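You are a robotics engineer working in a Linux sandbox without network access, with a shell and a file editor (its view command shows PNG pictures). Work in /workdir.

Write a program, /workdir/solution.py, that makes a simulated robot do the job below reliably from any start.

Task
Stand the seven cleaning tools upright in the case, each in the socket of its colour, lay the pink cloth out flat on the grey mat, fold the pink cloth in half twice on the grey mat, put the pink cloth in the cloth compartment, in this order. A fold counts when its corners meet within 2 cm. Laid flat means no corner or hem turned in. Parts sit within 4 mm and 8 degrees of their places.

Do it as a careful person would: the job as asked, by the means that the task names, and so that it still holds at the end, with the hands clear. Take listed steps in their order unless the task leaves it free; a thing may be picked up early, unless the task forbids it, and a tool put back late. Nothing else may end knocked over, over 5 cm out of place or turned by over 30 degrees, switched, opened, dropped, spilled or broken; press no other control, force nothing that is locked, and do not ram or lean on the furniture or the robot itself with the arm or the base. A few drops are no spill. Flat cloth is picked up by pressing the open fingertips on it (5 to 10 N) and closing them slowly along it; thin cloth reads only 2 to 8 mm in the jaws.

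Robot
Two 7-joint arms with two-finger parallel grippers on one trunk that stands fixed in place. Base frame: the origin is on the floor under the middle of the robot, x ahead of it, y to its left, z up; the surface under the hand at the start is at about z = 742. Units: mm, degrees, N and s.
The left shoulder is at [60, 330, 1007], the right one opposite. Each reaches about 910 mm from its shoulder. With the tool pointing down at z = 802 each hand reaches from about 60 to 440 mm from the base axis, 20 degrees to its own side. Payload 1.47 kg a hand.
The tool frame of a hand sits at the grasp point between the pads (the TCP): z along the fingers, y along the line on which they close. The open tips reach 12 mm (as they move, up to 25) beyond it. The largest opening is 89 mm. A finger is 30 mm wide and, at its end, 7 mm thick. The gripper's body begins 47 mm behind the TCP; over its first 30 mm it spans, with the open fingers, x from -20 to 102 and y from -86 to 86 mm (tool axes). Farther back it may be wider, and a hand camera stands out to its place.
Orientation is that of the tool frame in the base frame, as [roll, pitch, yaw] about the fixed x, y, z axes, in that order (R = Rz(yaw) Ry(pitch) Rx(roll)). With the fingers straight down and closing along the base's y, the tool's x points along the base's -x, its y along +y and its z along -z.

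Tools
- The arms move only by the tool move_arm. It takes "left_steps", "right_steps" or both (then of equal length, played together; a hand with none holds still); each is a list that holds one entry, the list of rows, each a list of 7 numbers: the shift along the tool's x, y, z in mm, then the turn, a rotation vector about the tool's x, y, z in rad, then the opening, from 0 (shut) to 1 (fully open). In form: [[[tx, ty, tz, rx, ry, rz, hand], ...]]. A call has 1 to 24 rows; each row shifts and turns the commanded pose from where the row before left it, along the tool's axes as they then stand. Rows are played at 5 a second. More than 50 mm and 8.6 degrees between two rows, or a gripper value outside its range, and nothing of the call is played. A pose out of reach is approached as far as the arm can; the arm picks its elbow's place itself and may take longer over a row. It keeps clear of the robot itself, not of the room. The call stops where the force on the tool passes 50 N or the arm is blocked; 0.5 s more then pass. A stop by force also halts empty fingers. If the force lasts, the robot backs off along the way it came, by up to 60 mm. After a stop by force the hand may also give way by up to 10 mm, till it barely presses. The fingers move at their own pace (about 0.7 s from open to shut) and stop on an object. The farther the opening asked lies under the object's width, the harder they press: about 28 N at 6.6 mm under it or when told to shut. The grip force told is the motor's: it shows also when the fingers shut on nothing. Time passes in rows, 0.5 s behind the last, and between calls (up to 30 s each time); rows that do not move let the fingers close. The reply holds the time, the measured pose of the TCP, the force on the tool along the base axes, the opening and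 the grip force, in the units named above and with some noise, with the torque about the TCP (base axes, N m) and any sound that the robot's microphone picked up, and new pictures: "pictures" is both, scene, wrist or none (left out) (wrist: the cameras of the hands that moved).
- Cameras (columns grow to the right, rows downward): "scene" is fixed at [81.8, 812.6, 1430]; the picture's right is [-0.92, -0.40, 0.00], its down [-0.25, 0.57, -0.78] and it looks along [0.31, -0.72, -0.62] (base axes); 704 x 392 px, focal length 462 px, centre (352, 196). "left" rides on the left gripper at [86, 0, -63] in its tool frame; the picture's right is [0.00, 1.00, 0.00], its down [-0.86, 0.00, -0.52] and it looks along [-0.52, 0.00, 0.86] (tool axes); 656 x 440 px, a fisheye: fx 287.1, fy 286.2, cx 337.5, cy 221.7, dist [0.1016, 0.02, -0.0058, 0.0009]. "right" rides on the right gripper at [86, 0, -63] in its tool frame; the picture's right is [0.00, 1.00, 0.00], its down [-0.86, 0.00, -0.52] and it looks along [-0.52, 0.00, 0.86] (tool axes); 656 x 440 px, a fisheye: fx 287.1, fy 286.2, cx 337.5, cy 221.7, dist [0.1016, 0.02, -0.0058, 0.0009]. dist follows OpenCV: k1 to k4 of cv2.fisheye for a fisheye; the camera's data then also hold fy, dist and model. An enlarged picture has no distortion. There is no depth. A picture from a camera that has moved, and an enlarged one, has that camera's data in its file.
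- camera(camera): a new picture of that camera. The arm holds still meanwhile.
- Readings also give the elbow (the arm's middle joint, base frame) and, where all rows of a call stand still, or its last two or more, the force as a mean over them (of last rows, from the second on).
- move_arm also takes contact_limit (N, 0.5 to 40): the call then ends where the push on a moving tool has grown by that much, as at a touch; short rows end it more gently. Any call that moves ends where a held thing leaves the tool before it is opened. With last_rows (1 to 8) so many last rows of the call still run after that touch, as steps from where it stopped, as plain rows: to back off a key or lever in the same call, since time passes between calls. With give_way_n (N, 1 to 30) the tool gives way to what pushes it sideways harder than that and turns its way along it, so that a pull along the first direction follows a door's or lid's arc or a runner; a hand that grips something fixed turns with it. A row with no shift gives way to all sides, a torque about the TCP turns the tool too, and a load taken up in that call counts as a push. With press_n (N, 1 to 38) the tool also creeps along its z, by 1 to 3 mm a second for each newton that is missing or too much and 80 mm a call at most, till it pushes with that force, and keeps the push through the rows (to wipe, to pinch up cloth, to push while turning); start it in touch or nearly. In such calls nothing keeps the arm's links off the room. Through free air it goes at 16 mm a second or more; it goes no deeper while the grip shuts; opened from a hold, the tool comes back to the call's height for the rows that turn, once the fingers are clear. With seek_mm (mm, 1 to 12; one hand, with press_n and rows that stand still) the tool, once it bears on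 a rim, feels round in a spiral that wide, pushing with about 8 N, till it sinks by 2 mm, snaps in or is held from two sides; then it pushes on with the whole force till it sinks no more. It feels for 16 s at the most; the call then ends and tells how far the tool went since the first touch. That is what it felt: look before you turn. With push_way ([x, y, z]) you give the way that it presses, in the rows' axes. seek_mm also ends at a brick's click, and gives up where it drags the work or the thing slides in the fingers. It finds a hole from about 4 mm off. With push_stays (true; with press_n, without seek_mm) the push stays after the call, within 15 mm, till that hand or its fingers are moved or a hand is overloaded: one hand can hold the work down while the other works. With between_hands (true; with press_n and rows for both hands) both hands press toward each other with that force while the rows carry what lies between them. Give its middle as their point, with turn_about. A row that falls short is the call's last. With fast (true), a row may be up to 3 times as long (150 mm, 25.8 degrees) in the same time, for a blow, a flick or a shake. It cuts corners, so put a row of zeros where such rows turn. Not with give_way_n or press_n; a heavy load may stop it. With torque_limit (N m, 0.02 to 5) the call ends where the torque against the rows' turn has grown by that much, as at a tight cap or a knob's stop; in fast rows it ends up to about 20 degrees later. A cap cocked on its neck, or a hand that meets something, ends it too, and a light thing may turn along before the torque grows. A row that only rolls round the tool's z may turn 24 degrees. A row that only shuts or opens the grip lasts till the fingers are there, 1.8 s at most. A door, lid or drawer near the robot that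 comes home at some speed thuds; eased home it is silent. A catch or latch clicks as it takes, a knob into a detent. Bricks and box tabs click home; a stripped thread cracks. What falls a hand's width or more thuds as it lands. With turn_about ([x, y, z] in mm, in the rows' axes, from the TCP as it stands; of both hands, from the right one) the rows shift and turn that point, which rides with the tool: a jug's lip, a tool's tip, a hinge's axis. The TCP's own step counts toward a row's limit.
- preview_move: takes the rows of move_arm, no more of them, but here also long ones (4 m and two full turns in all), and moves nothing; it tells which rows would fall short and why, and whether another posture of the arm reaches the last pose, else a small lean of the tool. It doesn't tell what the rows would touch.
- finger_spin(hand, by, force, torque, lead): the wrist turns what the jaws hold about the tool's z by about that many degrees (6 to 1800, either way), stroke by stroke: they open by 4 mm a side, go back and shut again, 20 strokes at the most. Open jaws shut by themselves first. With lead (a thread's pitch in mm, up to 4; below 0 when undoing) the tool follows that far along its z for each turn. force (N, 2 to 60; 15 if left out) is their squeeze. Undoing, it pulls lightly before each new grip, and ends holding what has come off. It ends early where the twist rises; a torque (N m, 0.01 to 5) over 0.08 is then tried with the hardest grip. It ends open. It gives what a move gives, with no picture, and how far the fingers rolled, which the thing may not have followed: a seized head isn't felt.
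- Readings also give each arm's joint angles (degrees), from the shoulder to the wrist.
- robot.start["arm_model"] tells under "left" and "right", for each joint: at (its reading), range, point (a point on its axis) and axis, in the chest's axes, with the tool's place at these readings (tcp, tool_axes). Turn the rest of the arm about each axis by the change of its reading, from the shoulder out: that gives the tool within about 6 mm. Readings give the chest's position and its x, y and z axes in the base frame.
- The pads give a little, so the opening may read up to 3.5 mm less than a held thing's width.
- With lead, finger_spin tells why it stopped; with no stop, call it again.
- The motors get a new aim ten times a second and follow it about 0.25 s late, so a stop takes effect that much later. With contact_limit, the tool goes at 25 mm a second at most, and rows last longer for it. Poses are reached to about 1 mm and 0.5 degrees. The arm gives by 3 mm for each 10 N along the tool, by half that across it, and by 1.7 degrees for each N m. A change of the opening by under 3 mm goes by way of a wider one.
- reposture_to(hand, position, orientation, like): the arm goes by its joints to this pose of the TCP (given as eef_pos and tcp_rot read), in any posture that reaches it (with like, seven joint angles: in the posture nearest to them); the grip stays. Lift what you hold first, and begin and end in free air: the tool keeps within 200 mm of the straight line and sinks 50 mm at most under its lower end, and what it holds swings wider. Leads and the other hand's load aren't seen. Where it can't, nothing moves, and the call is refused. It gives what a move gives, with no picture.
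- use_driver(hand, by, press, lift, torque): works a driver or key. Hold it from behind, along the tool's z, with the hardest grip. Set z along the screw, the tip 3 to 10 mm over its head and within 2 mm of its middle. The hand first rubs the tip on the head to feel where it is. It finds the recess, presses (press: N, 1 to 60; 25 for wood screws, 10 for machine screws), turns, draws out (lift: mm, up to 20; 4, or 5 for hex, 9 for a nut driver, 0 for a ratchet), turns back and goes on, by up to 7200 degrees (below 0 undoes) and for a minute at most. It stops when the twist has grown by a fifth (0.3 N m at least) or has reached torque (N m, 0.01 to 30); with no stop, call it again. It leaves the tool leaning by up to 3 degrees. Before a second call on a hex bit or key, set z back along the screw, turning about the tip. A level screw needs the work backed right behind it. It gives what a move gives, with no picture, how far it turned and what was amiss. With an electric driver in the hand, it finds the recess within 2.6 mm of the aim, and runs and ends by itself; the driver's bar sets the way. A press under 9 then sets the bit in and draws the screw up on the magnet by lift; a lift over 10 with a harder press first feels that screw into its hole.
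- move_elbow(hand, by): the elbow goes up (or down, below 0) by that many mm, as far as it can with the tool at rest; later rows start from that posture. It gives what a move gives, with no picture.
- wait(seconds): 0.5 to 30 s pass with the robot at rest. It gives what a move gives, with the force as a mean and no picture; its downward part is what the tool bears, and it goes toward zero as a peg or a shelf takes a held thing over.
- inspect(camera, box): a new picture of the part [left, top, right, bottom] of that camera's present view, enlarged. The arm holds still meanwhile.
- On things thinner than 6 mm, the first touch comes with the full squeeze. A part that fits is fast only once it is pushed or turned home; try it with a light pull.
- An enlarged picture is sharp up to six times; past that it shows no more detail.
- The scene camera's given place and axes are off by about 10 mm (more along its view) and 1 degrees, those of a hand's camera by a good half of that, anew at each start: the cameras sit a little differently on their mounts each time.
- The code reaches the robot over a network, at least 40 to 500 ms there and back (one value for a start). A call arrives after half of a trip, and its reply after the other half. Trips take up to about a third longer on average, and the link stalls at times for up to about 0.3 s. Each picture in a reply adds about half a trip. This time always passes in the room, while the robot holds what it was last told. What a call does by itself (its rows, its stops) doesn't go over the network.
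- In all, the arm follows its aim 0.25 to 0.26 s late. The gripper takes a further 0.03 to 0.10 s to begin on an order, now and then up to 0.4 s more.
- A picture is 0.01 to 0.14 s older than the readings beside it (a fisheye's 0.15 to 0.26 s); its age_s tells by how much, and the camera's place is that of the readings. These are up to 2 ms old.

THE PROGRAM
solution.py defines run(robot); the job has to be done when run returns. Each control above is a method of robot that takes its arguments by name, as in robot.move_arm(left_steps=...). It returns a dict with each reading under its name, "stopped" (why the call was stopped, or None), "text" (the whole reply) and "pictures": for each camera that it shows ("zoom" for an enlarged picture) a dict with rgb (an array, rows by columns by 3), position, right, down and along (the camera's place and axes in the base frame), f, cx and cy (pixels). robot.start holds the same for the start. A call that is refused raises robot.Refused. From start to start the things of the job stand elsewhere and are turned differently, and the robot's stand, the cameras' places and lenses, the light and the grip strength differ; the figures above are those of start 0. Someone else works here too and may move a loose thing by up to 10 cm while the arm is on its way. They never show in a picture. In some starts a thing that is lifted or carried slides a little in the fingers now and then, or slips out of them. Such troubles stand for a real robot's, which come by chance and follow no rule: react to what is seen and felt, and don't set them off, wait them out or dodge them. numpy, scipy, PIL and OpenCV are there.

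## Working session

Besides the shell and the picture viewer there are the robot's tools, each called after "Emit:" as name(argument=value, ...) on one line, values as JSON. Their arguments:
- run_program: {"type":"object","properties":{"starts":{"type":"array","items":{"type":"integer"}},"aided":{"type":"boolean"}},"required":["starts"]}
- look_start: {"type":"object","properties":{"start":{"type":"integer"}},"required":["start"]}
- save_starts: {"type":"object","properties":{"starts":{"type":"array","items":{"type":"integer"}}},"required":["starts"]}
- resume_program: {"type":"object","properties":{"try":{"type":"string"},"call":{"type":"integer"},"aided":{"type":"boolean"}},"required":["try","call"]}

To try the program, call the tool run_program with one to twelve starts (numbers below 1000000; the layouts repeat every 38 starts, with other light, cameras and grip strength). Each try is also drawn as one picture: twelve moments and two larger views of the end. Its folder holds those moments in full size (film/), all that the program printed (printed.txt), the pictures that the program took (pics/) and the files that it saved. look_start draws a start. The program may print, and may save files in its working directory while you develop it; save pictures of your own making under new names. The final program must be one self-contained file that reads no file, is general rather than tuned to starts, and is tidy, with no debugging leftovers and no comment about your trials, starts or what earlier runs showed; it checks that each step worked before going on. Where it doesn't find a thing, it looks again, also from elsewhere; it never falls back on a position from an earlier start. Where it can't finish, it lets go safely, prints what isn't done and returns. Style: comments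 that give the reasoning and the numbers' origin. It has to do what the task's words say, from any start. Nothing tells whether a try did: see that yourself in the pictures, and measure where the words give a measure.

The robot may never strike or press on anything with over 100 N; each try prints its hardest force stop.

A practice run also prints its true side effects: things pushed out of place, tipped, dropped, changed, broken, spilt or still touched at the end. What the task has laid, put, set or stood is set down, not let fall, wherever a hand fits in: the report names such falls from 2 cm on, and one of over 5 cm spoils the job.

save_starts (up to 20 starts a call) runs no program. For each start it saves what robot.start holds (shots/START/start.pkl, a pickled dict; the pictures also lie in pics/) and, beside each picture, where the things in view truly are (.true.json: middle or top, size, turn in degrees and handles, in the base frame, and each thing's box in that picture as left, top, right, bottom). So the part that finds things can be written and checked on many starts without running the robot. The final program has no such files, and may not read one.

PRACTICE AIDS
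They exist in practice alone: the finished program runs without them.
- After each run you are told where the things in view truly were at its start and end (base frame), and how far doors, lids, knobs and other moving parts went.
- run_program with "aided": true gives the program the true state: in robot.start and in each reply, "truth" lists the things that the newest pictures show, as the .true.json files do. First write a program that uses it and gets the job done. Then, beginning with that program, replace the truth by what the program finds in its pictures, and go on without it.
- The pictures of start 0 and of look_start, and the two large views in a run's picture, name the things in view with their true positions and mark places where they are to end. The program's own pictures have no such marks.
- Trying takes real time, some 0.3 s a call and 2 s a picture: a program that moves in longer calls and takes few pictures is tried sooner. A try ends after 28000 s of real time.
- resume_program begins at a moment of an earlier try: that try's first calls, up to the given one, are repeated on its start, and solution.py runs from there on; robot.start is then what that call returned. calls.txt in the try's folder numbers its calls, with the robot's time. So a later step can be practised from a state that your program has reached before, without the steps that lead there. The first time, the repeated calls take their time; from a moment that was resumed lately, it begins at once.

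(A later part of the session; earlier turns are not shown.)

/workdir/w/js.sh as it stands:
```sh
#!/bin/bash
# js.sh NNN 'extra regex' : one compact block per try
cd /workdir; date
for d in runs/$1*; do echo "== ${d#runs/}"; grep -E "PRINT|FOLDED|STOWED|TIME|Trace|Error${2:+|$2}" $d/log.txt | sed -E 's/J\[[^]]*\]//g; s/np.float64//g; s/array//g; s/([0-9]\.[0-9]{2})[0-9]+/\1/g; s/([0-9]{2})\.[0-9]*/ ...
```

Emit:
run_program(starts=[1,4,7,9,27,34,2,6,22,10,30,31], aided=true)

```text
start 1: the program ran to its end; ended at 458 s after 217 calls; force stops 0; side effects: none; picture: runs/064_start1/film.png
truly, at the start (base frame, mm): black kit case middle [655.0, 244.0, 755.0], turned -17.0 degrees; blue screen spray middle [418.0, 184.0, 788.0], turned -10.0 degrees; red air duster middle [422.0, 253.0, 792.0], turned 133.0 degrees; purple dropper bottle middle [390.0, 127.0, 779.0], turned -93.0 degrees; yellow keyboard brush middle [484.0, 425.0, 783.0], turned -102.0 degrees; green gel pot middle [546.0, 432.0, 768.0], turned 121.0 degrees; orange swab tube middle [404.0, 461.0, 782.0], turned -68.0 degrees; teal lens pen middle [373.0, 388.0, 778.0], turned 64.0 degrees; pink cloth middle [525.0, -115.0, 762.0], its own corners [[452.0, -50.0, 761.0], [508.0, -105.0, 743.0], [482.0, -160.0, 745.0], [592.0, -44.0, 743.0]], 28% lying open; grey mat top [560.0, -105.0, 742.0], turned -90.0 degrees; cloth compartment top [707.0, 227.0, 746.0], turned -17.0 degrees
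truly, at the end (base frame, mm): black kit case middle [655.0, 244.0, 755.0], turned -17.0 degrees; blue screen spray middle [418.0, 184.0, 788.0], turned -10.0 degrees; red air duster middle [422.0, 253.0, 792.0], turned 133.0 degrees; purple dropper bottle middle [390.0, 127.0, 779.0], turned -93.0 degrees; yellow keyboard brush middle [484.0, 425.0, 783.0], turned -102.0 degrees; green gel pot middle [546.0, 432.0, 768.0], turned 121.0 degrees; orange swab tube middle [404.0, 461.0, 782.0], turned -68.0 degrees; teal lens pen middle [373.0, 388.0, 778.0], turned 64.0 degrees; pink cloth middle [565.0, -145.0, 743.0], its own corners [[429.0, -12.0, 743.0], [435.0, -283.0, 755.0], [707.0, -279.0, 743.0], [692.0, -2.0, 751.0]], 100% lying open; grey mat top [560.0, -105.0, 742.0], turned -90.0 degrees; cloth compartment top [707.0, 227.0, 746.0], turned -17.0 degrees

start 4: the program ran to its end; ended at 464 s after 252 calls; force stops 0; side effects: kit cloth is still touched; picture: runs/064_start4/film.png
truly, at the start (base frame, mm): black kit case middle [718.0, 302.0, 755.0], turned 44.0 degrees; blue screen spray middle [492.0, 196.0, 788.0], turned 156.0 degrees; red air duster middle [598.0, 531.0, 792.0], turned 18.0 degrees; purple dropper bottle middle [480.0, 323.0, 779.0], turned -3.0 degrees; yellow keyboard brush middle [434.0, 333.0, 783.0], turned -75.0 degrees; green gel pot middle [496.0, 499.0, 768.0], turned 178.0 degrees; orange swab tube middle [497.0, 370.0, 782.0], turned 173.0 degrees; teal lens pen middle [446.0, 446.0, 778.0], turned 94.0 degrees; pink cloth middle [662.0, -2.0, 762.0], its own corners [[577.0, 43.0, 750.0], [634.0, -9.0, 743.0], [624.0, -56.0, 754.0], [714.0, 90.0, 743.0]], 24% lying open; grey mat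 top [610.0, -55.0, 742.0], turned -90.0 degrees; cloth compartment top [757.0, 340.0, 746.0], turned 44.0 degrees
truly, at the end (base frame, mm): black kit case middle [718.0, 302.0, 755.0], turned 44.0 degrees; blue screen spray middle [492.0, 196.0, 788.0], turned 156.0 degrees; red air duster middle [598.0, 531.0, 792.0], turned 18.0 degrees; purple dropper bottle middle [480.0, 323.0, 779.0], turned -3.0 degrees; yellow keyboard brush middle [434.0, 333.0, 783.0], turned -75.0 degrees; green gel pot middle [496.0, 499.0, 768.0], turned 178.0 degrees; orange swab tube middle [497.0, 370.0, 782.0], turned 173.0 degrees; teal lens pen middle [446.0, 446.0, 778.0], turned 94.0 degrees; pink cloth middle [581.0, -41.0, 757.0], its own corners [[527.0, -94.0, 744.0], [529.0, -87.0, 743.0], [498.0, -64.0, 751.0], [516.0, -83.0, 758.0]], 23% lying open; grey mat top [610.0, -55.0, 742.0], turned -90.0 degrees; cloth compartment top [757.0, 340.0, 746.0], turned 44.0 degrees
truly, parts that move: light switch rocker turns from -7 (shut) to 7 (open) degrees: 7 at the start, 7 to 7 on the way, 7 at the end

start 7: the program ran to its end; ended at 513 s after 241 calls; force stops 0; side effects: none; picture: runs/064_start7/film.png
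truly, at the start (base frame, mm): black kit case middle [618.0, 244.0, 755.0], turned -94.0 degrees; blue screen spray middle [405.0, 447.0, 788.0], turned 42.0 degrees; red air duster middle [441.0, 161.0, 792.0], turned -107.0 degrees; purple dropper bottle middle [427.0, 94.0, 779.0], turned -81.0 degrees; yellow keyboard brush middle [385.0, 283.0, 783.0], turned -88.0 degrees; green gel pot middle [462.0, 235.0, 768.0], turned 141.0 degrees; orange swab tube middle [383.0, 205.0, 782.0], turned 174.0 degrees; teal lens pen middle [472.0, 94.0, 778.0], turned 41.0 degrees; pink cloth middle [587.0, -113.0, 760.0], its own corners [[494.0, -69.0, 757.0], [564.0, -99.0, 743.0], [570.0, -166.0, 765.0], [652.0, -12.0, 743.0]], 32% lying open; grey mat top [560.0, -155.0, 742.0], turned -90.0 degrees; cloth compartment top [615.0, 189.0, 746.0], turned -94.0 degrees
truly, at the end (base frame, mm): black kit case middle [618.0, 244.0, 755.0], turned -94.0 degrees; blue screen spray middle [405.0, 447.0, 788.0], turned 42.0 degrees; red air duster middle [441.0, 161.0, 792.0], turned -107.0 degrees; purple dropper bottle middle [427.0, 94.0, 779.0], turned -81.0 degrees; yellow keyboard brush middle [385.0, 283.0, 783.0], turned -88.0 degrees; green gel pot middle [462.0, 235.0, 768.0], turned 141.0 degrees; orange swab tube middle [383.0, 205.0, 782.0], turned 174.0 degrees; teal lens pen middle [472.0, 94.0, 778.0], turned 41.0 degrees; pink cloth middle [535.0, -99.0, 749.0], its own corners [[445.0, -140.0, 743.0], [441.0, -134.0, 744.0], [474.0, -166.0, 743.0], [480.0, -153.0, 743.0]], 25% lying open; grey mat top [560.0, -155.0, 742.0], turned -90.0 degrees; cloth compartment top [615.0, 189.0, 746.0], turned -94.0 degrees; light switch rocker middle [886.0, -330.0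, 1143.0], turned to 7.0 degrees (shut -7.0, open 7.0)
truly, parts that move: light switch rocker turns from -7 (shut) to 7 (open) degrees: 7 at the start, 7 to 7 on the way, 7 at the end

start 9: the program ran to its end; ended at 464 s after 238 calls; force stops 0; side effects: kit cloth is still touched; picture: runs/064_start9/film.png
truly, at the start (base frame, mm): black kit case middle [580.0, 220.0, 755.0], turned -75.0 degrees; blue screen spray middle [399.0, 236.0, 788.0], turned -19.0 degrees; red air duster middle [461.0, 443.0, 792.0], turned 116.0 degrees; purple dropper bottle middle [333.0, 117.0, 779.0], turned -136.0 degrees; yellow keyboard brush middle [421.0, 291.0, 783.0], turned -114.0 degrees; green gel pot middle [369.0, 367.0, 768.0], turned 124.0 degrees; orange swab tube middle [402.0, 175.0, 782.0], turned 165.0 degrees; teal lens pen middle [400.0, 84.0, 778.0], turned 121.0 degrees; pink cloth middle [501.0, -100.0, 762.0], its own corners [[445.0, -28.0, 758.0], [492.0, -93.0, 743.0], [451.0, -143.0, 754.0], [560.0, -18.0, 743.0]], 26% lying open; grey mat top [510.0, -155.0, 742.0], turned -90.0 degrees; cloth compartment top [595.0, 167.0, 746.0], turned -75.0 degrees
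truly, at the end (base frame, mm): black kit case middle [580.0, 220.0, 755.0], turned -75.0 degrees; blue screen spray middle [399.0, 236.0, 788.0], turned -19.0 degrees; red air duster middle [461.0, 443.0, 792.0], turned 116.0 degrees; purple dropper bottle middle [333.0, 117.0, 779.0], turned -136.0 degrees; yellow keyboard brush middle [421.0, 291.0, 783.0], turned -114.0 degrees; green gel pot middle [369.0, 367.0, 768.0], turned 124.0 degrees; orange swab tube middle [402.0, 175.0, 782.0], turned 165.0 degrees; teal lens pen middle [400.0, 84.0, 778.0], turned 121.0 degrees; pink cloth middle [496.0, -121.0, 753.0], its own corners [[404.0, -126.0, 743.0], [397.0, -122.0, 753.0], [473.0, -196.0, 749.0], [449.0, -190.0, 743.0]], 27% lying open; grey mat top [510.0, -155.0, 742.0], turned -90.0 degrees; cloth compartment top [595.0, 167.0, 746.0], turned -75.0 degrees
truly, parts that move: light switch rocker turns from -7 (shut) to 7 (open) degrees: 7 at the start, 7 to 7 on the way, 7 at the end

start 27: the program ran to its end; ended at 470 s after 221 calls; force stops 0; side effects: kit cloth is still touched; picture: runs/064_start27/film.png
truly, at the start (base frame, mm): black kit case middle [733.0, 371.0, 755.0], turned 97.0 degrees; blue screen spray middle [535.0, 478.0, 788.0], turned 108.0 degrees; red air duster middle [572.0, 226.0, 792.0], turned -95.0 degrees; purple dropper bottle middle [572.0, 314.0, 779.0], turned -171.0 degrees; yellow keyboard brush middle [520.0, 380.0, 783.0], turned -73.0 degrees; green gel pot middle [506.0, 314.0, 768.0], turned 175.0 degrees; orange swab tube middle [476.0, 245.0, 782.0], turned 89.0 degrees; teal lens pen middle [514.0, 164.0, 778.0], turned -9.0 degrees; pink cloth middle [589.0, -171.0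, 765.0], its own corners [[535.0, -96.0, 760.0], [574.0, -154.0, 743.0], [561.0, -210.0, 744.0], [644.0, -94.0, 743.0]], 26% lying open; grey mat top [610.0, -105.0, 742.0], turned -90.0 degrees; cloth compartment top [726.0, 425.0, 746.0], turned 97.0 degrees
truly, at the end (base frame, mm): black kit case middle [733.0, 371.0, 755.0], turned 97.0 degrees; blue screen spray middle [535.0, 478.0, 788.0], turned 108.0 degrees; red air duster middle [572.0, 226.0, 792.0], turned -95.0 degrees; purple dropper bottle middle [572.0, 314.0, 779.0], turned -171.0 degrees; yellow keyboard brush middle [520.0, 380.0, 783.0], turned -73.0 degrees; green gel pot middle [506.0, 314.0, 768.0], turned 175.0 degrees; orange swab tube middle [476.0, 245.0, 782.0], turned 89.0 degrees; teal lens pen middle [514.0, 164.0, 778.0], turned -9.0 degrees; pink cloth middle [545.0, -123.0, 752.0], its own corners [[415.0, -238.0, 748.0], [437.0, -31.0, 743.0], [624.0, 2.0, 744.0], [622.0, -92.0, 765.0]], 58% lying open; grey mat top [610.0, -105.0, 742.0], turned -90.0 degrees; cloth compartment top [726.0, 425.0, 746.0], turned 97.0 degrees

start 34: the program ran to its end; ended at 506 s after 247 calls; force stops 0; side effects: none; picture: runs/064_start34/film.png
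truly, at the start (base frame, mm): black kit case middle [567.0, 186.0, 755.0], turned 16.0 degrees; blue screen spray middle [556.0, 417.0, 788.0], turned -69.0 degrees; red air duster middle [351.0, 394.0, 792.0], turned -154.0 degrees; purple dropper bottle middle [362.0, 148.0, 779.0], turned -159.0 degrees; yellow keyboard brush middle [412.0, 353.0, 783.0], turned -110.0 degrees; green gel pot middle [449.0, 433.0, 768.0], turned 152.0 degrees; orange swab tube middle [311.0, 117.0, 782.0], turned -117.0 degrees; teal lens pen middle [321.0, 238.0, 778.0], turned 50.0 degrees; pink cloth middle [526.0, -104.0, 762.0], its own corners [[477.0, -30.0, 753.0], [516.0, -92.0, 743.0], [469.0, -133.0, 754.0], [602.0, -35.0, 743.0]], 26% lying open; grey mat top [510.0, -155.0, 742.0], turned -90.0 degrees; cloth compartment top [619.0, 201.0, 746.0], turned 16.0 degrees
truly, at the end (base frame, mm): black kit case middle [567.0, 186.0, 755.0], turned 16.0 degrees; blue screen spray middle [556.0, 417.0, 788.0], turned -69.0 degrees; red air duster middle [351.0, 394.0, 792.0], turned -154.0 degrees; purple dropper bottle middle [362.0, 148.0, 779.0], turned -159.0 degrees; yellow keyboard brush middle [412.0, 353.0, 783.0], turned -110.0 degrees; green gel pot middle [449.0, 433.0, 768.0], turned 152.0 degrees; orange swab tube middle [311.0, 117.0, 782.0], turned -117.0 degrees; teal lens pen middle [321.0, 238.0, 778.0], turned 50.0 degrees; pink cloth middle [426.0, -174.0, 747.0], its own corners [[409.0, -350.0, 751.0], [579.0, -151.0, 760.0], [402.0, -41.0, 743.0], [460.0, -182.0, 747.0]], 63% lying open; grey mat top [510.0, -155.0, 742.0], turned -90.0 degrees; cloth compartment top [619.0, 201.0, 746.0], turned 16.0 degrees; light switch rocker middle [836.0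, -330.0, 1143.0], turned to 7.0 degrees (shut -7.0, open 7.0)
truly, parts that move: light switch rocker turns from -7 (shut) to 7 (open) degrees: 7 at the start, 7 to 7 on the way, 7 at the end

start 2: the program ran to its end; ended at 483 s after 248 calls; force stops 0; side effects: none; picture: runs/064_start2/film.png
truly, at the start (base frame, mm): black kit case middle [669.0, 285.0, 755.0], turned 95.0 degrees; blue screen spray middle [388.0, 422.0, 788.0], turned 140.0 degrees; red air duster middle [393.0, 69.0, 792.0], turned -86.0 degrees; purple dropper bottle middle [438.0, 153.0, 779.0], turned 37.0 degrees; yellow keyboard brush middle [468.0, 254.0, 783.0], turned -109.0 degrees; green gel pot middle [459.0, 370.0, 768.0], turned 162.0 degrees; orange swab tube middle [512.0, 222.0, 782.0], turned 167.0 degrees; teal lens pen middle [386.0, 183.0, 778.0], turned 171.0 degrees; pink cloth middle [533.0, -195.0, 762.0], its own corners [[459.0, -138.0, 757.0], [520.0, -186.0, 743.0], [504.0, -253.0, 762.0], [578.0, -103.0, 743.0]], 29% lying open; grey mat top [510.0, -155.0, 742.0], turned -90.0 degrees; cloth compartment top [663.0, 340.0, 746.0], turned 95.0 degrees
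truly, at the end (base frame, mm): black kit case middle [669.0, 285.0, 755.0], turned 95.0 degrees; blue screen spray middle [388.0, 422.0, 788.0], turned 140.0 degrees; red air duster middle [393.0, 69.0, 792.0], turned -86.0 degrees; purple dropper bottle middle [438.0, 153.0, 779.0], turned 37.0 degrees; yellow keyboard brush middle [468.0, 254.0, 783.0], turned -109.0 degrees; green gel pot middle [459.0, 370.0, 768.0], turned 162.0 degrees; orange swab tube middle [512.0, 222.0, 782.0], turned 167.0 degrees; teal lens pen middle [386.0, 183.0, 778.0], turned 171.0 degrees; pink cloth middle [492.0, -116.0, 755.0], its own corners [[401.0, -136.0, 750.0], [396.0, -79.0, 743.0], [447.0, -196.0, 743.0], [434.0, -164.0, 743.0]], 30% lying open; grey mat top [510.0, -155.0, 742.0], turned -90.0 degrees; cloth compartment top [663.0, 340.0, 746.0], turned 95.0 degrees; teal t-shirt middle [338.0, 836.0, 784.0], its own corners (two of the hem, then the upper outer ends) [[245.0, 828.0, 744.0], [349.0, 855.0, 742.0], [258.0, 708.0, 752.0], [270.0, 896.0, 741.0]], the middle of its top edge [449.0, 804.0, 744.0], 12% lying open; light switch rocker middle [836.0, -330.0, 1143.0], turned to 7.0 degrees (shut -7.0, open 7.0)
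truly, parts that move: light switch rocker turns from -7 (shut) to 7 (open) degrees: 7 at the start, 7 to 7 on the way, 7 at the end

start 6: the program ran to its end; ended at 477 s after 227 calls; force stops 0; side effects: none; picture: runs/064_start6/film.png
truly, at the start (base frame, mm): black kit case middle [642.0, 361.0, 755.0], turned -20.0 degrees; blue screen spray middle [555.0, 175.0, 788.0], turned -56.0 degrees; red air duster middle [409.0, 535.0, 792.0], turned -123.0 degrees; purple dropper bottle middle [426.0, 171.0, 779.0], turned 4.0 degrees; yellow keyboard brush middle [403.0, 286.0, 783.0], turned -91.0 degrees; green gel pot middle [480.0, 541.0, 768.0], turned 90.0 degrees; orange swab tube middle [367.0, 194.0, 782.0], turned 66.0 degrees; teal lens pen middle [360.0, 439.0, 778.0], turned -130.0 degrees; pink cloth middle [530.0, -26.0, 762.0], its own corners [[474.0, 36.0, 759.0], [523.0, -14.0, 743.0], [469.0, -57.0, 746.0], [604.0, 40.0, 743.0]], 24% lying open; grey mat top [510.0, -55.0, 742.0], turned -90.0 degrees; cloth compartment top [693.0, 342.0, 746.0], turned -20.0 degrees; light switch rocker middle [836.0, -230.0, 1143.0], turned to 7.0 degrees (shut -7.0, open 7.0)
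truly, at the end (base frame, mm): black kit case middle [642.0, 361.0, 755.0], turned -20.0 degrees; blue screen spray middle [555.0, 175.0, 788.0], turned -56.0 degrees; red air duster middle [409.0, 535.0, 792.0], turned -123.0 degrees; purple dropper bottle middle [426.0, 171.0, 779.0], turned 4.0 degrees; yellow keyboard brush middle [403.0, 286.0, 783.0], turned -91.0 degrees; green gel pot middle [480.0, 541.0, 768.0], turned 90.0 degrees; orange swab tube middle [367.0, 194.0, 782.0], turned 66.0 degrees; teal lens pen middle [360.0, 439.0, 778.0], turned -130.0 degrees; pink cloth middle [512.0, -44.0, 751.0], its own corners [[465.0, -112.0, 758.0], [445.0, -103.0, 743.0], [454.0, -104.0, 754.0], [456.0, -103.0, 743.0]], 23% lying open; grey mat top [510.0, -55.0, 742.0], turned -90.0 degrees; cloth compartment top [693.0, 342.0, 746.0], turned -20.0 degrees; light switch rocker middle [836.0, -230.0, 1143.0], turned to 7.0 degrees (shut -7.0, open 7.0)
truly, parts that move: light switch rocker turns from -7 (shut) to 7 (open) degrees: 7 at the start, 7 to 7 on the way, 7 at the end

start 22: the program ran to its end; ended at 464 s after 250 calls; force stops 0; side effects: kit cloth is still touched; picture: runs/064_start22/film.png
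truly, at the start (base frame, mm): black kit case middle [748.0, 220.0, 755.0], turned 12.0 degrees; blue screen spray middle [466.0, 206.0, 788.0], turned -58.0 degrees; red air duster middle [613.0, 378.0, 792.0], turned 85.0 degrees; purple dropper bottle middle [470.0, 378.0, 779.0], turned 137.0 degrees; yellow keyboard brush middle [520.0, 229.0, 783.0], turned -53.0 degrees; green gel pot middle [457.0, 457.0, 768.0], turned 148.0 degrees; orange swab tube middle [481.0, 85.0, 782.0], turned -151.0 degrees; teal lens pen middle [554.0, 402.0, 778.0], turned -142.0 degrees; pink cloth middle [583.0, -103.0, 762.0], its own corners [[494.0, -73.0, 752.0], [556.0, -118.0, 743.0], [572.0, -158.0, 754.0], [605.0, 0.0, 743.0]], 25% lying open; grey mat top [610.0, -155.0, 742.0], turned -90.0 degrees; cloth compartment top [802.0, 232.0, 746.0], turned 12.0 degrees
truly, at the end (base frame, mm): black kit case middle [748.0, 220.0, 755.0], turned 12.0 degrees; blue screen spray middle [466.0, 206.0, 788.0], turned -58.0 degrees; red air duster middle [613.0, 378.0, 792.0], turned 85.0 degrees; purple dropper bottle middle [470.0, 378.0, 779.0], turned 137.0 degrees; yellow keyboard brush middle [520.0, 229.0, 783.0], turned -53.0 degrees; green gel pot middle [457.0, 457.0, 768.0], turned 148.0 degrees; orange swab tube middle [481.0, 85.0, 782.0], turned -151.0 degrees; teal lens pen middle [554.0, 402.0, 778.0], turned -142.0 degrees; pink cloth middle [532.0, -80.0, 754.0], its own corners [[471.0, -43.0, 743.0], [446.0, -76.0, 743.0], [520.0, -167.0, 743.0], [498.0, -146.0, 748.0]], 30% lying open; grey mat top [610.0, -155.0, 742.0], turned -90.0 degrees; cloth compartment top [802.0, 232.0, 746.0], turned 12.0 degrees
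truly, parts that move: light switch rocker turns from -7 (shut) to 7 (open) degrees: 7 at the start, 7 to 7 on the way, 7 at the end

start 10: the program ran to its end; ended at 465 s after 249 calls; force stops 0; side effects: none; picture: runs/064_start10/film.png
truly, at the start (base frame, mm): black kit case middle [681.0, 278.0, 755.0], turned -108.0 degrees; blue screen spray middle [447.0, 105.0, 788.0], turned -157.0 degrees; red air duster middle [493.0, 511.0, 792.0], turned 150.0 degrees; purple dropper bottle middle [489.0, 290.0, 779.0], turned 87.0 degrees; yellow keyboard brush middle [418.0, 296.0, 783.0], turned -93.0 degrees; green gel pot middle [486.0, 405.0, 768.0], turned 77.0 degrees; orange swab tube middle [421.0, 466.0, 782.0], turned 34.0 degrees; teal lens pen middle [475.0, 162.0, 778.0], turned -31.0 degrees; pink cloth middle [575.0, -145.0, 762.0], its own corners [[519.0, -71.0, 754.0], [561.0, -137.0, 745.0], [524.0, -190.0, 747.0], [643.0, -75.0, 743.0]], 27% lying open; grey mat top [560.0, -105.0, 742.0], turned -90.0 degrees; cloth compartment top [665.0, 225.0, 746.0], turned -108.0 degrees
truly, at the end (base frame, mm): black kit case middle [681.0, 278.0, 755.0], turned -108.0 degrees; blue screen spray middle [447.0, 105.0, 788.0], turned -157.0 degrees; red air duster middle [493.0, 511.0, 792.0], turned 150.0 degrees; purple dropper bottle middle [489.0, 290.0, 779.0], turned 87.0 degrees; yellow keyboard brush middle [418.0, 296.0, 783.0], turned -93.0 degrees; green gel pot middle [486.0, 405.0, 768.0], turned 77.0 degrees; orange swab tube middle [421.0, 466.0, 782.0], turned 34.0 degrees; teal lens pen middle [475.0, 162.0, 778.0], turned -31.0 degrees; pink cloth middle [674.0, 218.0, 754.0], its own corners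 [[597.0, 160.0, 747.0], [590.0, 186.0, 747.0], [600.0, 177.0, 751.0], [600.0, 189.0, 747.0]], 25% lying open; grey mat top [560.0, -105.0, 742.0], turned -90.0 degrees; cloth compartment top [665.0, 225.0, 746.0], turned -108.0 degrees
truly, parts that move: light switch rocker turns from -7 (shut) to 7 (open) degrees: 7 at the start, 7 to 7 on the way, 7 at the end

start 30: the program ran to its end; ended at 461 s after 253 calls; force stops 0; side effects: none; picture: runs/064_start30/film.png
truly, at the start (base frame, mm): black kit case middle [619.0, 340.0, 755.0], turned 16.0 degrees; blue screen spray middle [373.0, 239.0, 788.0], turned 1.0 degrees; red air duster middle [378.0, 483.0, 792.0], turned -17.0 degrees; purple dropper bottle middle [353.0, 186.0, 779.0], turned 174.0 degrees; yellow keyboard brush middle [393.0, 425.0, 783.0], turned -96.0 degrees; green gel pot middle [586.0, 531.0, 768.0], turned 95.0 degrees; orange swab tube middle [533.0, 154.0, 782.0], turned -41.0 degrees; teal lens pen middle [510.0, 505.0, 778.0], turned 144.0 degrees; pink cloth middle [506.0, -93.0, 761.0], its own corners [[446.0, -37.0, 762.0], [490.0, -84.0, 743.0], [461.0, -141.0, 771.0], [552.0, -11.0, 743.0]], 26% lying open; grey mat top [510.0, -55.0, 742.0], turned -90.0 degrees; cloth compartment top [672.0, 355.0, 746.0], turned 16.0 degrees
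truly, at the end (base frame, mm): black kit case middle [619.0, 340.0, 755.0], turned 16.0 degrees; blue screen spray middle [373.0, 239.0, 788.0], turned 1.0 degrees; red air duster middle [378.0, 483.0, 792.0], turned -17.0 degrees; purple dropper bottle middle [353.0, 186.0, 779.0], turned 174.0 degrees; yellow keyboard brush middle [393.0, 425.0, 783.0], turned -96.0 degrees; green gel pot middle [586.0, 531.0, 768.0], turned 95.0 degrees; orange swab tube middle [533.0, 154.0, 782.0], turned -41.0 degrees; teal lens pen middle [510.0, 505.0, 778.0], turned 144.0 degrees; pink cloth middle [412.0, 41.0, 760.0], its own corners [[494.0, 22.0, 745.0], [493.0, 32.0, 744.0], [465.0, -31.0, 743.0], [477.0, 75.0, 744.0]], 20% lying open; grey mat top [510.0, -55.0, 742.0], turned -90.0 degrees; cloth compartment top [672.0, 355.0, 746.0], turned 16.0 degrees; light switch rocker middle [836.0, -230.0, 1143.0], turned to 7.0 degrees (shut -7.0, open 7.0)
truly, parts that move: light switch rocker turns from -7 (shut) to 7 (open) degrees: 7 at the start, 7 to 7 on the way, 7 at the end

start 31: the program ran to its end; ended at 497 s after 232 calls; force stops 0; side effects: none; picture: runs/064_start31/film.png
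truly, at the start (base frame, mm): black kit case middle [666.0, 407.0, 755.0], turned 91.0 degrees; blue screen spray middle [481.0, 113.0, 788.0], turned 160.0 degrees; red air duster middle [623.0, 116.0, 792.0], turned 34.0 degrees; purple dropper bottle middle [457.0, 191.0, 779.0], turned 56.0 degrees; yellow keyboard brush middle [541.0, 300.0, 783.0], turned -102.0 degrees; green gel pot middle [444.0, 426.0, 768.0], turned -32.0 degrees; orange swab tube middle [593.0, 55.0, 782.0], turned 61.0 degrees; teal lens pen middle [551.0, 197.0, 778.0], turned -162.0 degrees; pink cloth middle [607.0, -154.0, 761.0], its own corners [[545.0, -87.0, 754.0], [594.0, -149.0, 745.0], [569.0, -200.0, 751.0], [653.0, -80.0, 743.0]], 26% lying open; grey mat top [610.0, -155.0, 742.0], turned -90.0 degrees; cloth compartment top [665.0, 462.0, 746.0], turned 91.0 degrees
truly, at the end (base frame, mm): black kit case middle [666.0, 407.0, 755.0], turned 91.0 degrees; blue screen spray middle [481.0, 113.0, 788.0], turned 160.0 degrees; red air duster middle [623.0, 116.0, 792.0], turned 34.0 degrees; purple dropper bottle middle [457.0, 191.0, 779.0], turned 56.0 degrees; yellow keyboard brush middle [541.0, 300.0, 783.0], turned -102.0 degrees; green gel pot middle [444.0, 426.0, 768.0], turned -32.0 degrees; orange swab tube middle [593.0, 55.0, 782.0], turned 61.0 degrees; teal lens pen middle [551.0, 197.0, 778.0], turned -162.0 degrees; pink cloth middle [531.0, -196.0, 747.0], its own corners [[419.0, -61.0, 743.0], [424.0, -324.0, 747.0], [652.0, -334.0, 743.0], [662.0, -67.0, 751.0]], 83% lying open; grey mat top [610.0, -155.0, 742.0], turned -90.0 degrees; cloth compartment top [665.0, 462.0, 746.0], turned 91.0 degrees; teal t-shirt middle [438.0, 836.0, 784.0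], its own corners (two of the hem, then the upper outer ends) [[345.0, 828.0, 744.0], [449.0, 855.0, 742.0], [358.0, 708.0, 752.0], [370.0, 896.0, 741.0]], the middle of its top edge [549.0, 804.0, 744.0], 12% lying open
```

```bash
cd /workdir && W=110 w/js.sh 064 'flat\?|folded\?|bare|pull'
```

```text
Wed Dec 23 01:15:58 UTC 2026
== 064_start1
[57] flat? 0.28 [75 148 215 167] [2.6 15 17 22]
[129] flat? 0.67 [176 220 251 259] [1 3.1 4.5 4.6]
[200] flat? 0.82 [220 265 240 277] [3 0.2 9.1 7.3]
[200] pull 180 110 94 [10,-10]
[217] flat? 1.02 [276 278 279 274] [1.3 1.6 4.3 7.6]
[217] TIME
== 064_start10
[57] flat? 0.27 [181 124 118 187] [10 22 19 24]
[128] flat? 0.84 [234 277 237 263] [4 1.8 2.3 1.7]
[128] pull 180 110 113 [10,-10]
[145] flat? 1.01 [276 280 277 272] [2.1 0.5 1.1 1.7]
[145] pull 270 61 113 [10,-11]
[162] flat? 1.02 [273 279 278 278] [2 0.5 0.4 2]
[183] FOLDED max 8 [[105,135,3],[104,-143,1],[96,-147,2],[108,129,3]] top 25
[189] folded? 1 [285 140 277 120] [8.1 2.5 3.2 2]
[204] bare [1.5 -0.8] [1.8 0] [10 10]
[221] FOLDED max 20 [[110,73,1],[113,64,3],[114,58,4],[101,55,1]] top 28
[227] folded? 2 [144 131 139 144] [6.8 4.9 10 4.7]
[248] STOWED True ([10,12,14,17,26,29],[5,5,9,5]) [[83,-44],[60,-58],[66,-46],[54,-49]]
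[249] The kit is packed.
== 064_start2
[60] flat? 0.3 [180 92 163 211] [11 20 11 38]
[132] flat? 0.82 [232 267 231 267] [10 4 1.7 5.7]
[132] pull 180 110 97 [10,-10]
[149] flat? 0.98 [279 267 270 275] [9 1.8 2.1 6.4]
[149] pull 270 45 104 [10,-12]
[166] flat? 1.02 [273 280 278 278] [8.4 1.1 0.4 2.4]
[166] pull 360 52 114 [10,-10]
[183] flat? 1.03 [280 277 278 278] [6.9 1.1 0.2 1.1]
[204] FOLDED max 16 [[110,139,1],[109,-138,1],[109,-138,3],[101,132,13]] top 19
[210] folded? 1 [283 119 278 121] [6.3 3.6 0.8 3.1]
[225] bare [2.2 6] [5.1 7.8] [8.1 9.2]
[242] FOLDED max 93 [[155,-14,8],[160,-71,1],[109,46,1],[122,14,1]] top 35
[248] folded? 2 [174 143 184 118] [2.1 29 21 12]
[248] flat? 0.3 [174 143 184 118] [2.1 29 21 12]
[248] TIME
== 064_start22
[57] flat? 0.26 [154 206 179 64] [14 6.5 27 5.2]
[129] flat? 0.79 [225 280 240 241] [3.2 7.4 10 6.9]
[129] pull 180 110 115 [9,-10]
[146] flat? 1 [275 280 276 268] [4.5 1.8 7.4 6.6]
[146] pull 270 54 113 [22,-15]
[163] flat? 1.01 [272 278 278 279] [5.8 0.3 6 2.9]
[184] FOLDED max 14 [[101,140,4],[110,-136,1],[108,-140,7],[107,127,1]] top 21
[190] folded? 1 [286 138 276 122] [5.4 8 0.3 1.5]
[205] bare [3 3.5] [5.5 4.5] [8.5 10]
[222] FOLDED max 105 [[125,-66,1],[150,-32,1],[109,57,1],[98,36,8]] top 29
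[228] folded? 2 [150 141 181 166] [28 5.2 15 27]
[228] flat? 0.34 [150 141 181 166] [28 5.2 15 27]
[250] TIME
== 064_start27
[57] flat? 0.27 [161 78 161 198] [10 16 3.5 30]
[129] flat? 0.51 [216 250 87 271] [15 5.3 1.2 5.2]
[199] flat? 0.63 [260 178 207 221] [15 9.6 8.6 9.9]
[221] TIME
== 064_start30
[57] flat? 0.27 [178 210 163 72] [20 11 33 4.2]
[130] flat? 0.83 [235 271 226 274] [9.5 3.1 0.8 5.5]
[130] pull 180 110 105 [10,-10]
[147] flat? 1.01 [277 278 278 269] [6.2 0.5 0.2 3.5]
[147] pull 270 52 114 [10,-10]
[164] flat? 1.01 [275 279 277 274] [6.3 0.4 1.3 2.4]
[184] FOLDED max 3 [[108,135,1],[108,-142,1],[109,-140,1],[106,136,3]] top 24
[191] folded? 1 [282 118 279 125] [6.3 4.1 0.1 0.1]
[206] bare [6.5 3.5] [11 7.2] [6.5 7.2]
[223] FOLDED max 33 [[123,46,1],[128,42,1],[107,52,1],[95,49,1]] top 36
[229] folded? 2 [140 120 141 136] [12 6.1 6.3 1.2]
[242] Setback: the L arm fell short
[253] folded? 2 [112 106 153 156] [11 12 7 2.1]
[253] flat? 0.22 [112 106 153 156] [11 12 7 2.1]
[253] TIME
== 064_start31
[57] flat? 0.26 [184 193 151 61] [13 16 21 15]
[129] flat? 0.59 [126 287 242 242] [13 15 14 10]
[152] Setback: stopped in row 9 (R hand): the held thing L the tool; the commanded pose is now the measured on
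[162] flat? 0.56 [123 260 228 240] [7.8 20 9.9 14]
[232] flat? 0.85 [228 271 240 275] [6.1 2.2 2.6 3.3]
[232] TIME
== 064_start34
[57] flat? 0.26 [179 111 128 184] [7.5 12 17 30]
[130] flat? 0.44 [210 99 262 233] [5.7 2.8 4.1 17]
[190] flat? 0.39 [9.3 379 250 230] [31 22 28 1]
[247] flat? 0.65 [189 289 275 183] [19 3.3 23 16]
[247] TIME
== 064_start4
[57] flat? 0.26 [114 132 189 138] [21 7.1 16 3.7]
[131] flat? 0.76 [226 272 201 270] [7.7 7.2 4.9 2.3]
[131] pull 0 110 103 [10,-10]
[148] flat? 1.01 [279 272 275 280] [5 5.1 16 2.3]
[148] pull 90 58 114 [21,-10]
[166] flat? 1.01 [276 278 274 278] [2.8 2.7 4.1 1.9]
[186] FOLDED max 14 [[109,-138,16],[106,131,14],[106,143,6],[98,-129,14]] top 25
[192] folded? 1 [123 274 127 286] [6.8 0.7 0.2 3.5]
[207] bare [4.8 4.5] [3.9 7] [11 8.5]
[223] FOLDED max 42 [[102,70,1],[107,42,1],[136,44,1],[114,62,5]] top 45
[229] folded? 2 [166 128 139 135] [17 10 1.9 7.1]
[229] flat? 0.26 [166 128 139 135] [17 10 1.9 7.1]
[252] TIME
== 064_start6
[58] flat? 0.25 [182 79 141 189] [12 11 3.8 28]
[129] flat? 0.76 [196 274 234 261] [4.3 4 2.5 4.7]
[129] pull 180 110 111 [10,-10]
[146] flat? 1.01 [275 278 278 274] [3.8 1.9 0.7 3.1]
[146] pull 270 45 114 [10,-10]
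[163] flat? 1.02 [273 280 277 276] [4.1 2.3 1.3 2.9]
[183] FOLDED max 3 [[109,139,3],[112,-140,1],[110,-139,3],[108,136,4]] top 20
[190] folded? 1 [281 120 277 126] [3.9 2.5 1.7 0.3]
[205] bare [5.2 3.8] [4.4 4.6] [11 10]
[221] FOLDED max 26 [[101,56,16],[121,47,1],[112,48,12],[110,47,1]] top 34
[227] folded? 2 [151 116 141 138] [11 5.9 1.6 4.6]
[227] flat? 0.24 [151 116 141 138] [11 5.9 1.6 4.6]
[227] TIME
== 064_start7
[57] flat? 0.33 [164 81 198 207] [15 12 1.7 17]
[129] flat? 0.82 [216 274 232 272] [1.1 1.1 2.1 5.2]
[129] pull 180 110 112 [9,-10]
[146] flat? 1.01 [275 279 277 273] [1.6 1.6 3.1 1.3]
[146] pull 270 53 113 [22,-12]
[163] flat? 1.02 [274 279 279 276] [0.5 0.2 0.3 1.3]
[183] FOLDED max 12 [[96,145,1],[112,-133,1],[111,-135,2],[108,142,5]] top 24
[189] folded? 1 [124 280 128 281] [1.8 3.2 0.7 4.4]
[204] bare [3.2 2.8] [13 23] [0.9 0]
[211] bare [13 23] [22 29] [3 5.4]
[218] bare [22 29] [19 33] [13 9.3]
[235] FOLDED max 45 [[136,12,1],[140,6,2],[107,38,1],[101,25,1]] top 29
[241] folded? 2 [162 123 147 139] [17 16 5.7 0.4]
[241] flat? 0.26 [162 123 147 139] [17 16 5.7 0.4]
[241] TIME
== 064_start9
[57] flat? 0.26 [159 205 166 61] [17 9.2 29 17]
[128] flat? 0.81 [219 273 242 262] [10 2.7 7.3 10]
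[128] pull 180 110 109 [10,-10]
[145] flat? 1.02 [276 279 279 274] [4.5 0.6 1.2 4.7]
[165] FOLDED max 3 [[111,136,3],[112,-141,1],[111,-140,4],[110,136,5]] top 28
[171] folded? 1 [123 277 122 279] [2.5 1.2 4 7.2]
[186] bare [9.1 4] [8.5 11] [11 3.5]
[193] bare [8.5 11] [8.8 11] [18 9.9]
[210] FOLDED max 100 [[156,-26,1],[163,-42,6],[111,44,1],[112,38,1]] top 35
[216] folded? 2 [154 137 170 139] [25 12 13 32]
[216] flat? 0.29 [154 137 170 139] [25 12 13 32]
[238] TIME
```

```bash
cd /workdir; python3 w/mont.py 4 480 runs/064_start10/{o0189,o0227}.png runs/064_start2/{o0210,o0248}.png runs/064_start22/{o0190,o0228}.png runs/064_start30/{o0191,o0229}.png runs/064_start4/{o0192,o0229}.png runs/064_start6/{o0190,o0227}.png runs/064_start7/{o0189,o0241}.png runs/064_start9/{o0171,o0216}.png; for s in 10 2 22 30 4 6 7 9; do echo == $s;  grep -E "before|edge|gathered|hang|FOLDED|\] fold " runs/064_start$s/log.txt | tail -n +6 | sed -E 's/np.float64//g; s/array//g; s/([0-9]\.[0-9])[0-9]+/\1/g; s/ +/ /g; s/, /,/g; s/^\[[^]]*\] //' | cut -c1-110; done
```

```text
== 10
hang max 6 [[208,134,28],[210,-141,30],[210,-145,35],[208,130,29]] top 164.0
FOLDED max 8 [[105,135,3],[104,-143,1],[96,-147,2],[108,129,3]] top 25.0
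before [[-141,59,3],[137,60,1],[141,53,2],[-135,61,3]]
edge [[8,-141],[2,137],[9,141],[5,-134]]
edge [[8,-141],[2,137],[10,136],[8,-130]]
gathered [-113 112 114 -105] [([ -2.6,-44.8]),([-0.3,41.2])]
fold -200.6 -180.0 [(12.0),(20.0)]
hang max 58 [[178,72,31],[206,62,25],[227,40,29],[186,51,37]] top 168.0
FOLDED max 20 [[110,73,1],[113,64,3],[114,58,4],[101,55,1]] top 28.0
hang max 42 [[144,65,46],[180,57,43],[183,55,58],[146,42,40]] top 181.0
== 2
hang max 17 [[199,138,27],[192,-134,32],[204,-138,31],[214,133,35]] top 152.0
FOLDED max 16 [[110,139,1],[109,-138,1],[109,-138,3],[101,132,13]] top 19.0
before [[-139,53,1],[138,52,1],[138,52,3],[-132,45,13]]
edge [[5,-139],[4,138],[4,138],[13,-132]]
edge [[5,-139],[4,138],[4,133],[14,-127]]
gathered [-123 130 113 -105] [([ -4.1,-38. ]),([ 0.2,28.4])]
fold -199.9 -180.0 [(12.0),(28.0)]
hang max 119 [[142,-7,1],[166,-64,1],[212,41,36],[174,8,22]] top 162.0
FOLDED max 93 [[155,-14,8],[160,-71,1],[109,46,1],[122,14,1]] top 35.0
== 22
hang max 14 [[203,137,29],[197,-133,34],[207,-143,30],[203,125,29]] top 161.0
FOLDED max 14 [[101,140,4],[110,-136,1],[108,-140,7],[107,127,1]] top 21.0
before [[-141,56,4],[135,53,1],[139,51,7],[-128,61,1]]
edge [[10,-141],[7,135],[9,140],[5,-128]]
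edge [[10,-141],[7,135],[10,135],[10,-127]]
gathered [-140 132 108 -108] [([ -0.4,-41.9]),([-2.5,36.8])]
fold -197.5 -180.0 [(20.0),(12.0)]
hang max 110 [[128,-64,1],[143,-26,6],[219,50,32],[197,41,35]] top 164.0
FOLDED max 105 [[125,-66,1],[150,-32,1],[109,57,1],[98,36,8]] top 29.0
== 30
hang max 20 [[185,134,32],[196,-141,28],[199,-138,30],[205,135,34]] top 153.0
FOLDED max 3 [[108,135,1],[108,-142,1],[109,-140,1],[106,136,3]] top 24.0
before [[-138,48,1],[139,56,1],[137,57,1],[-139,46,3]]
edge [[12,-138],[1,139],[0,137],[14,-138]]
edge [[10,-138],[1,138],[3,130],[13,-137]]
gathered [-130 117 107 -115] [([ 0.6,-39.7]),([-3.2,25.9])]
fold -201.5 -180.0 [(20.0),(20.0)]
hang max 38 [[194,38,15],[210,42,11],[211,46,30],[179,39,34]] top 163.0
FOLDED max 33 [[123,46,1],[128,42,1],[107,52,1],[95,49,1]] top 36.0
== 4
hang max 20 [[201,-140,31],[219,128,33],[203,139,27],[202,-131,36]] top 154.0
FOLDED max 14 [[109,-138,16],[106,131,14],[106,143,6],[98,-129,14]] top 25.0
before [[139,56,16],[-130,49,14],[-141,49,6],[130,45,14]]
edge [[6,139],[11,-130],[11,-141],[17,130]]
edge [[0,128],[7,-116],[11,-141],[2,125]]
gathered [ 98 -95 -127 104] [([ -2.8,-41.2]),([ 1.8,32.3])]
fold -210.8 -180.0 [(12.0),(20.0)]
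hang max 47 [[208,67,43],[178,41,44],[180,50,9],[214,59,32]] top 171.0
FOLDED max 42 [[102,70,1],[107,42,1],[136,44,1],[114,62,5]] top 45.0
== 6
hang max 8 [[211,135,29],[201,-142,31],[208,-140,32],[218,131,32]] top 153.0
FOLDED max 3 [[109,139,3],[112,-140,1],[110,-139,3],[108,136,4]] top 20.0
before [[-139,55,3],[140,56,1],[139,54,3],[-137,54,4]]
edge [[7,-139],[2,140],[5,139],[7,-136]]
edge [[7,-139],[3,139],[9,134],[8,-132]]
gathered [-111 114 111 -105] [([ -2.4,-39.2]),([ 1. ,35.5])]
fold -199.6 -180.0 [(20.0),(20.0)]
hang max 48 [[180,57,25],[221,50,19],[227,47,33],[193,42,34]] top 168.0
FOLDED max 26 [[101,56,16],[121,47,1],[112,48,12],[110,47,1]] top 34.0
== 7
hang max 31 [[179,140,33],[201,-132,30],[206,-132,30],[211,143,31]] top 152.0
FOLDED max 12 [[96,145,1],[112,-133,1],[111,-135,2],[108,142,5]] top 24.0
before [[-142,48,1],[137,60,1],[139,59,2],[-139,59,5]]
edge [[15,-142],[2,137],[2,139],[4,-139]]
edge [[12,-135],[0,129],[3,133],[2,-128]]
edge [[13,-134],[3,125],[10,129],[11,-128]]
edge [[13,-134],[3,125],[13,126],[17,-127]]
gathered [-133 127 105 -105] [([ -2.6,-42.8]),([-1. ,6.3])]
fold -219.1 -180.0 [(12.0),(20.0)]
hang max 58 [[210,15,1],[219,10,1],[217,23,31],[175,10,40]] top 170.0
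FOLDED max 45 [[136,12,1],[140,6,2],[107,38,1],[101,25,1]] top 29.0
== 9
hang max 25 [[211,135,29],[191,-137,30],[217,-138,33],[215,131,31]] top 151.0
FOLDED max 3 [[111,136,3],[112,-141,1],[111,-140,4],[110,136,5]] top 28.0
before [[-139,51,3],[139,53,1],[137,52,4],[-138,50,5]]
edge [[11,-138],[4,139],[5,138],[11,-138]]
edge [[10,-136],[4,137],[6,133],[12,-134]]
edge [[10,-136],[4,137],[8,130],[13,-132]]
gathered [-137 134 107 -108] [([ -1.8,-39.7]),([-0.6,26.2])]
fold -210.1 -180.0 [(20.0),(20.0)]
hang max 114 [[146,-26,3],[165,-51,1],[227,39,34],[183,40,32]] top 156.0
FOLDED max 100 [[156,-26,1],[163,-42,6],[111,44,1],[112,38,1]] top 35.0
```

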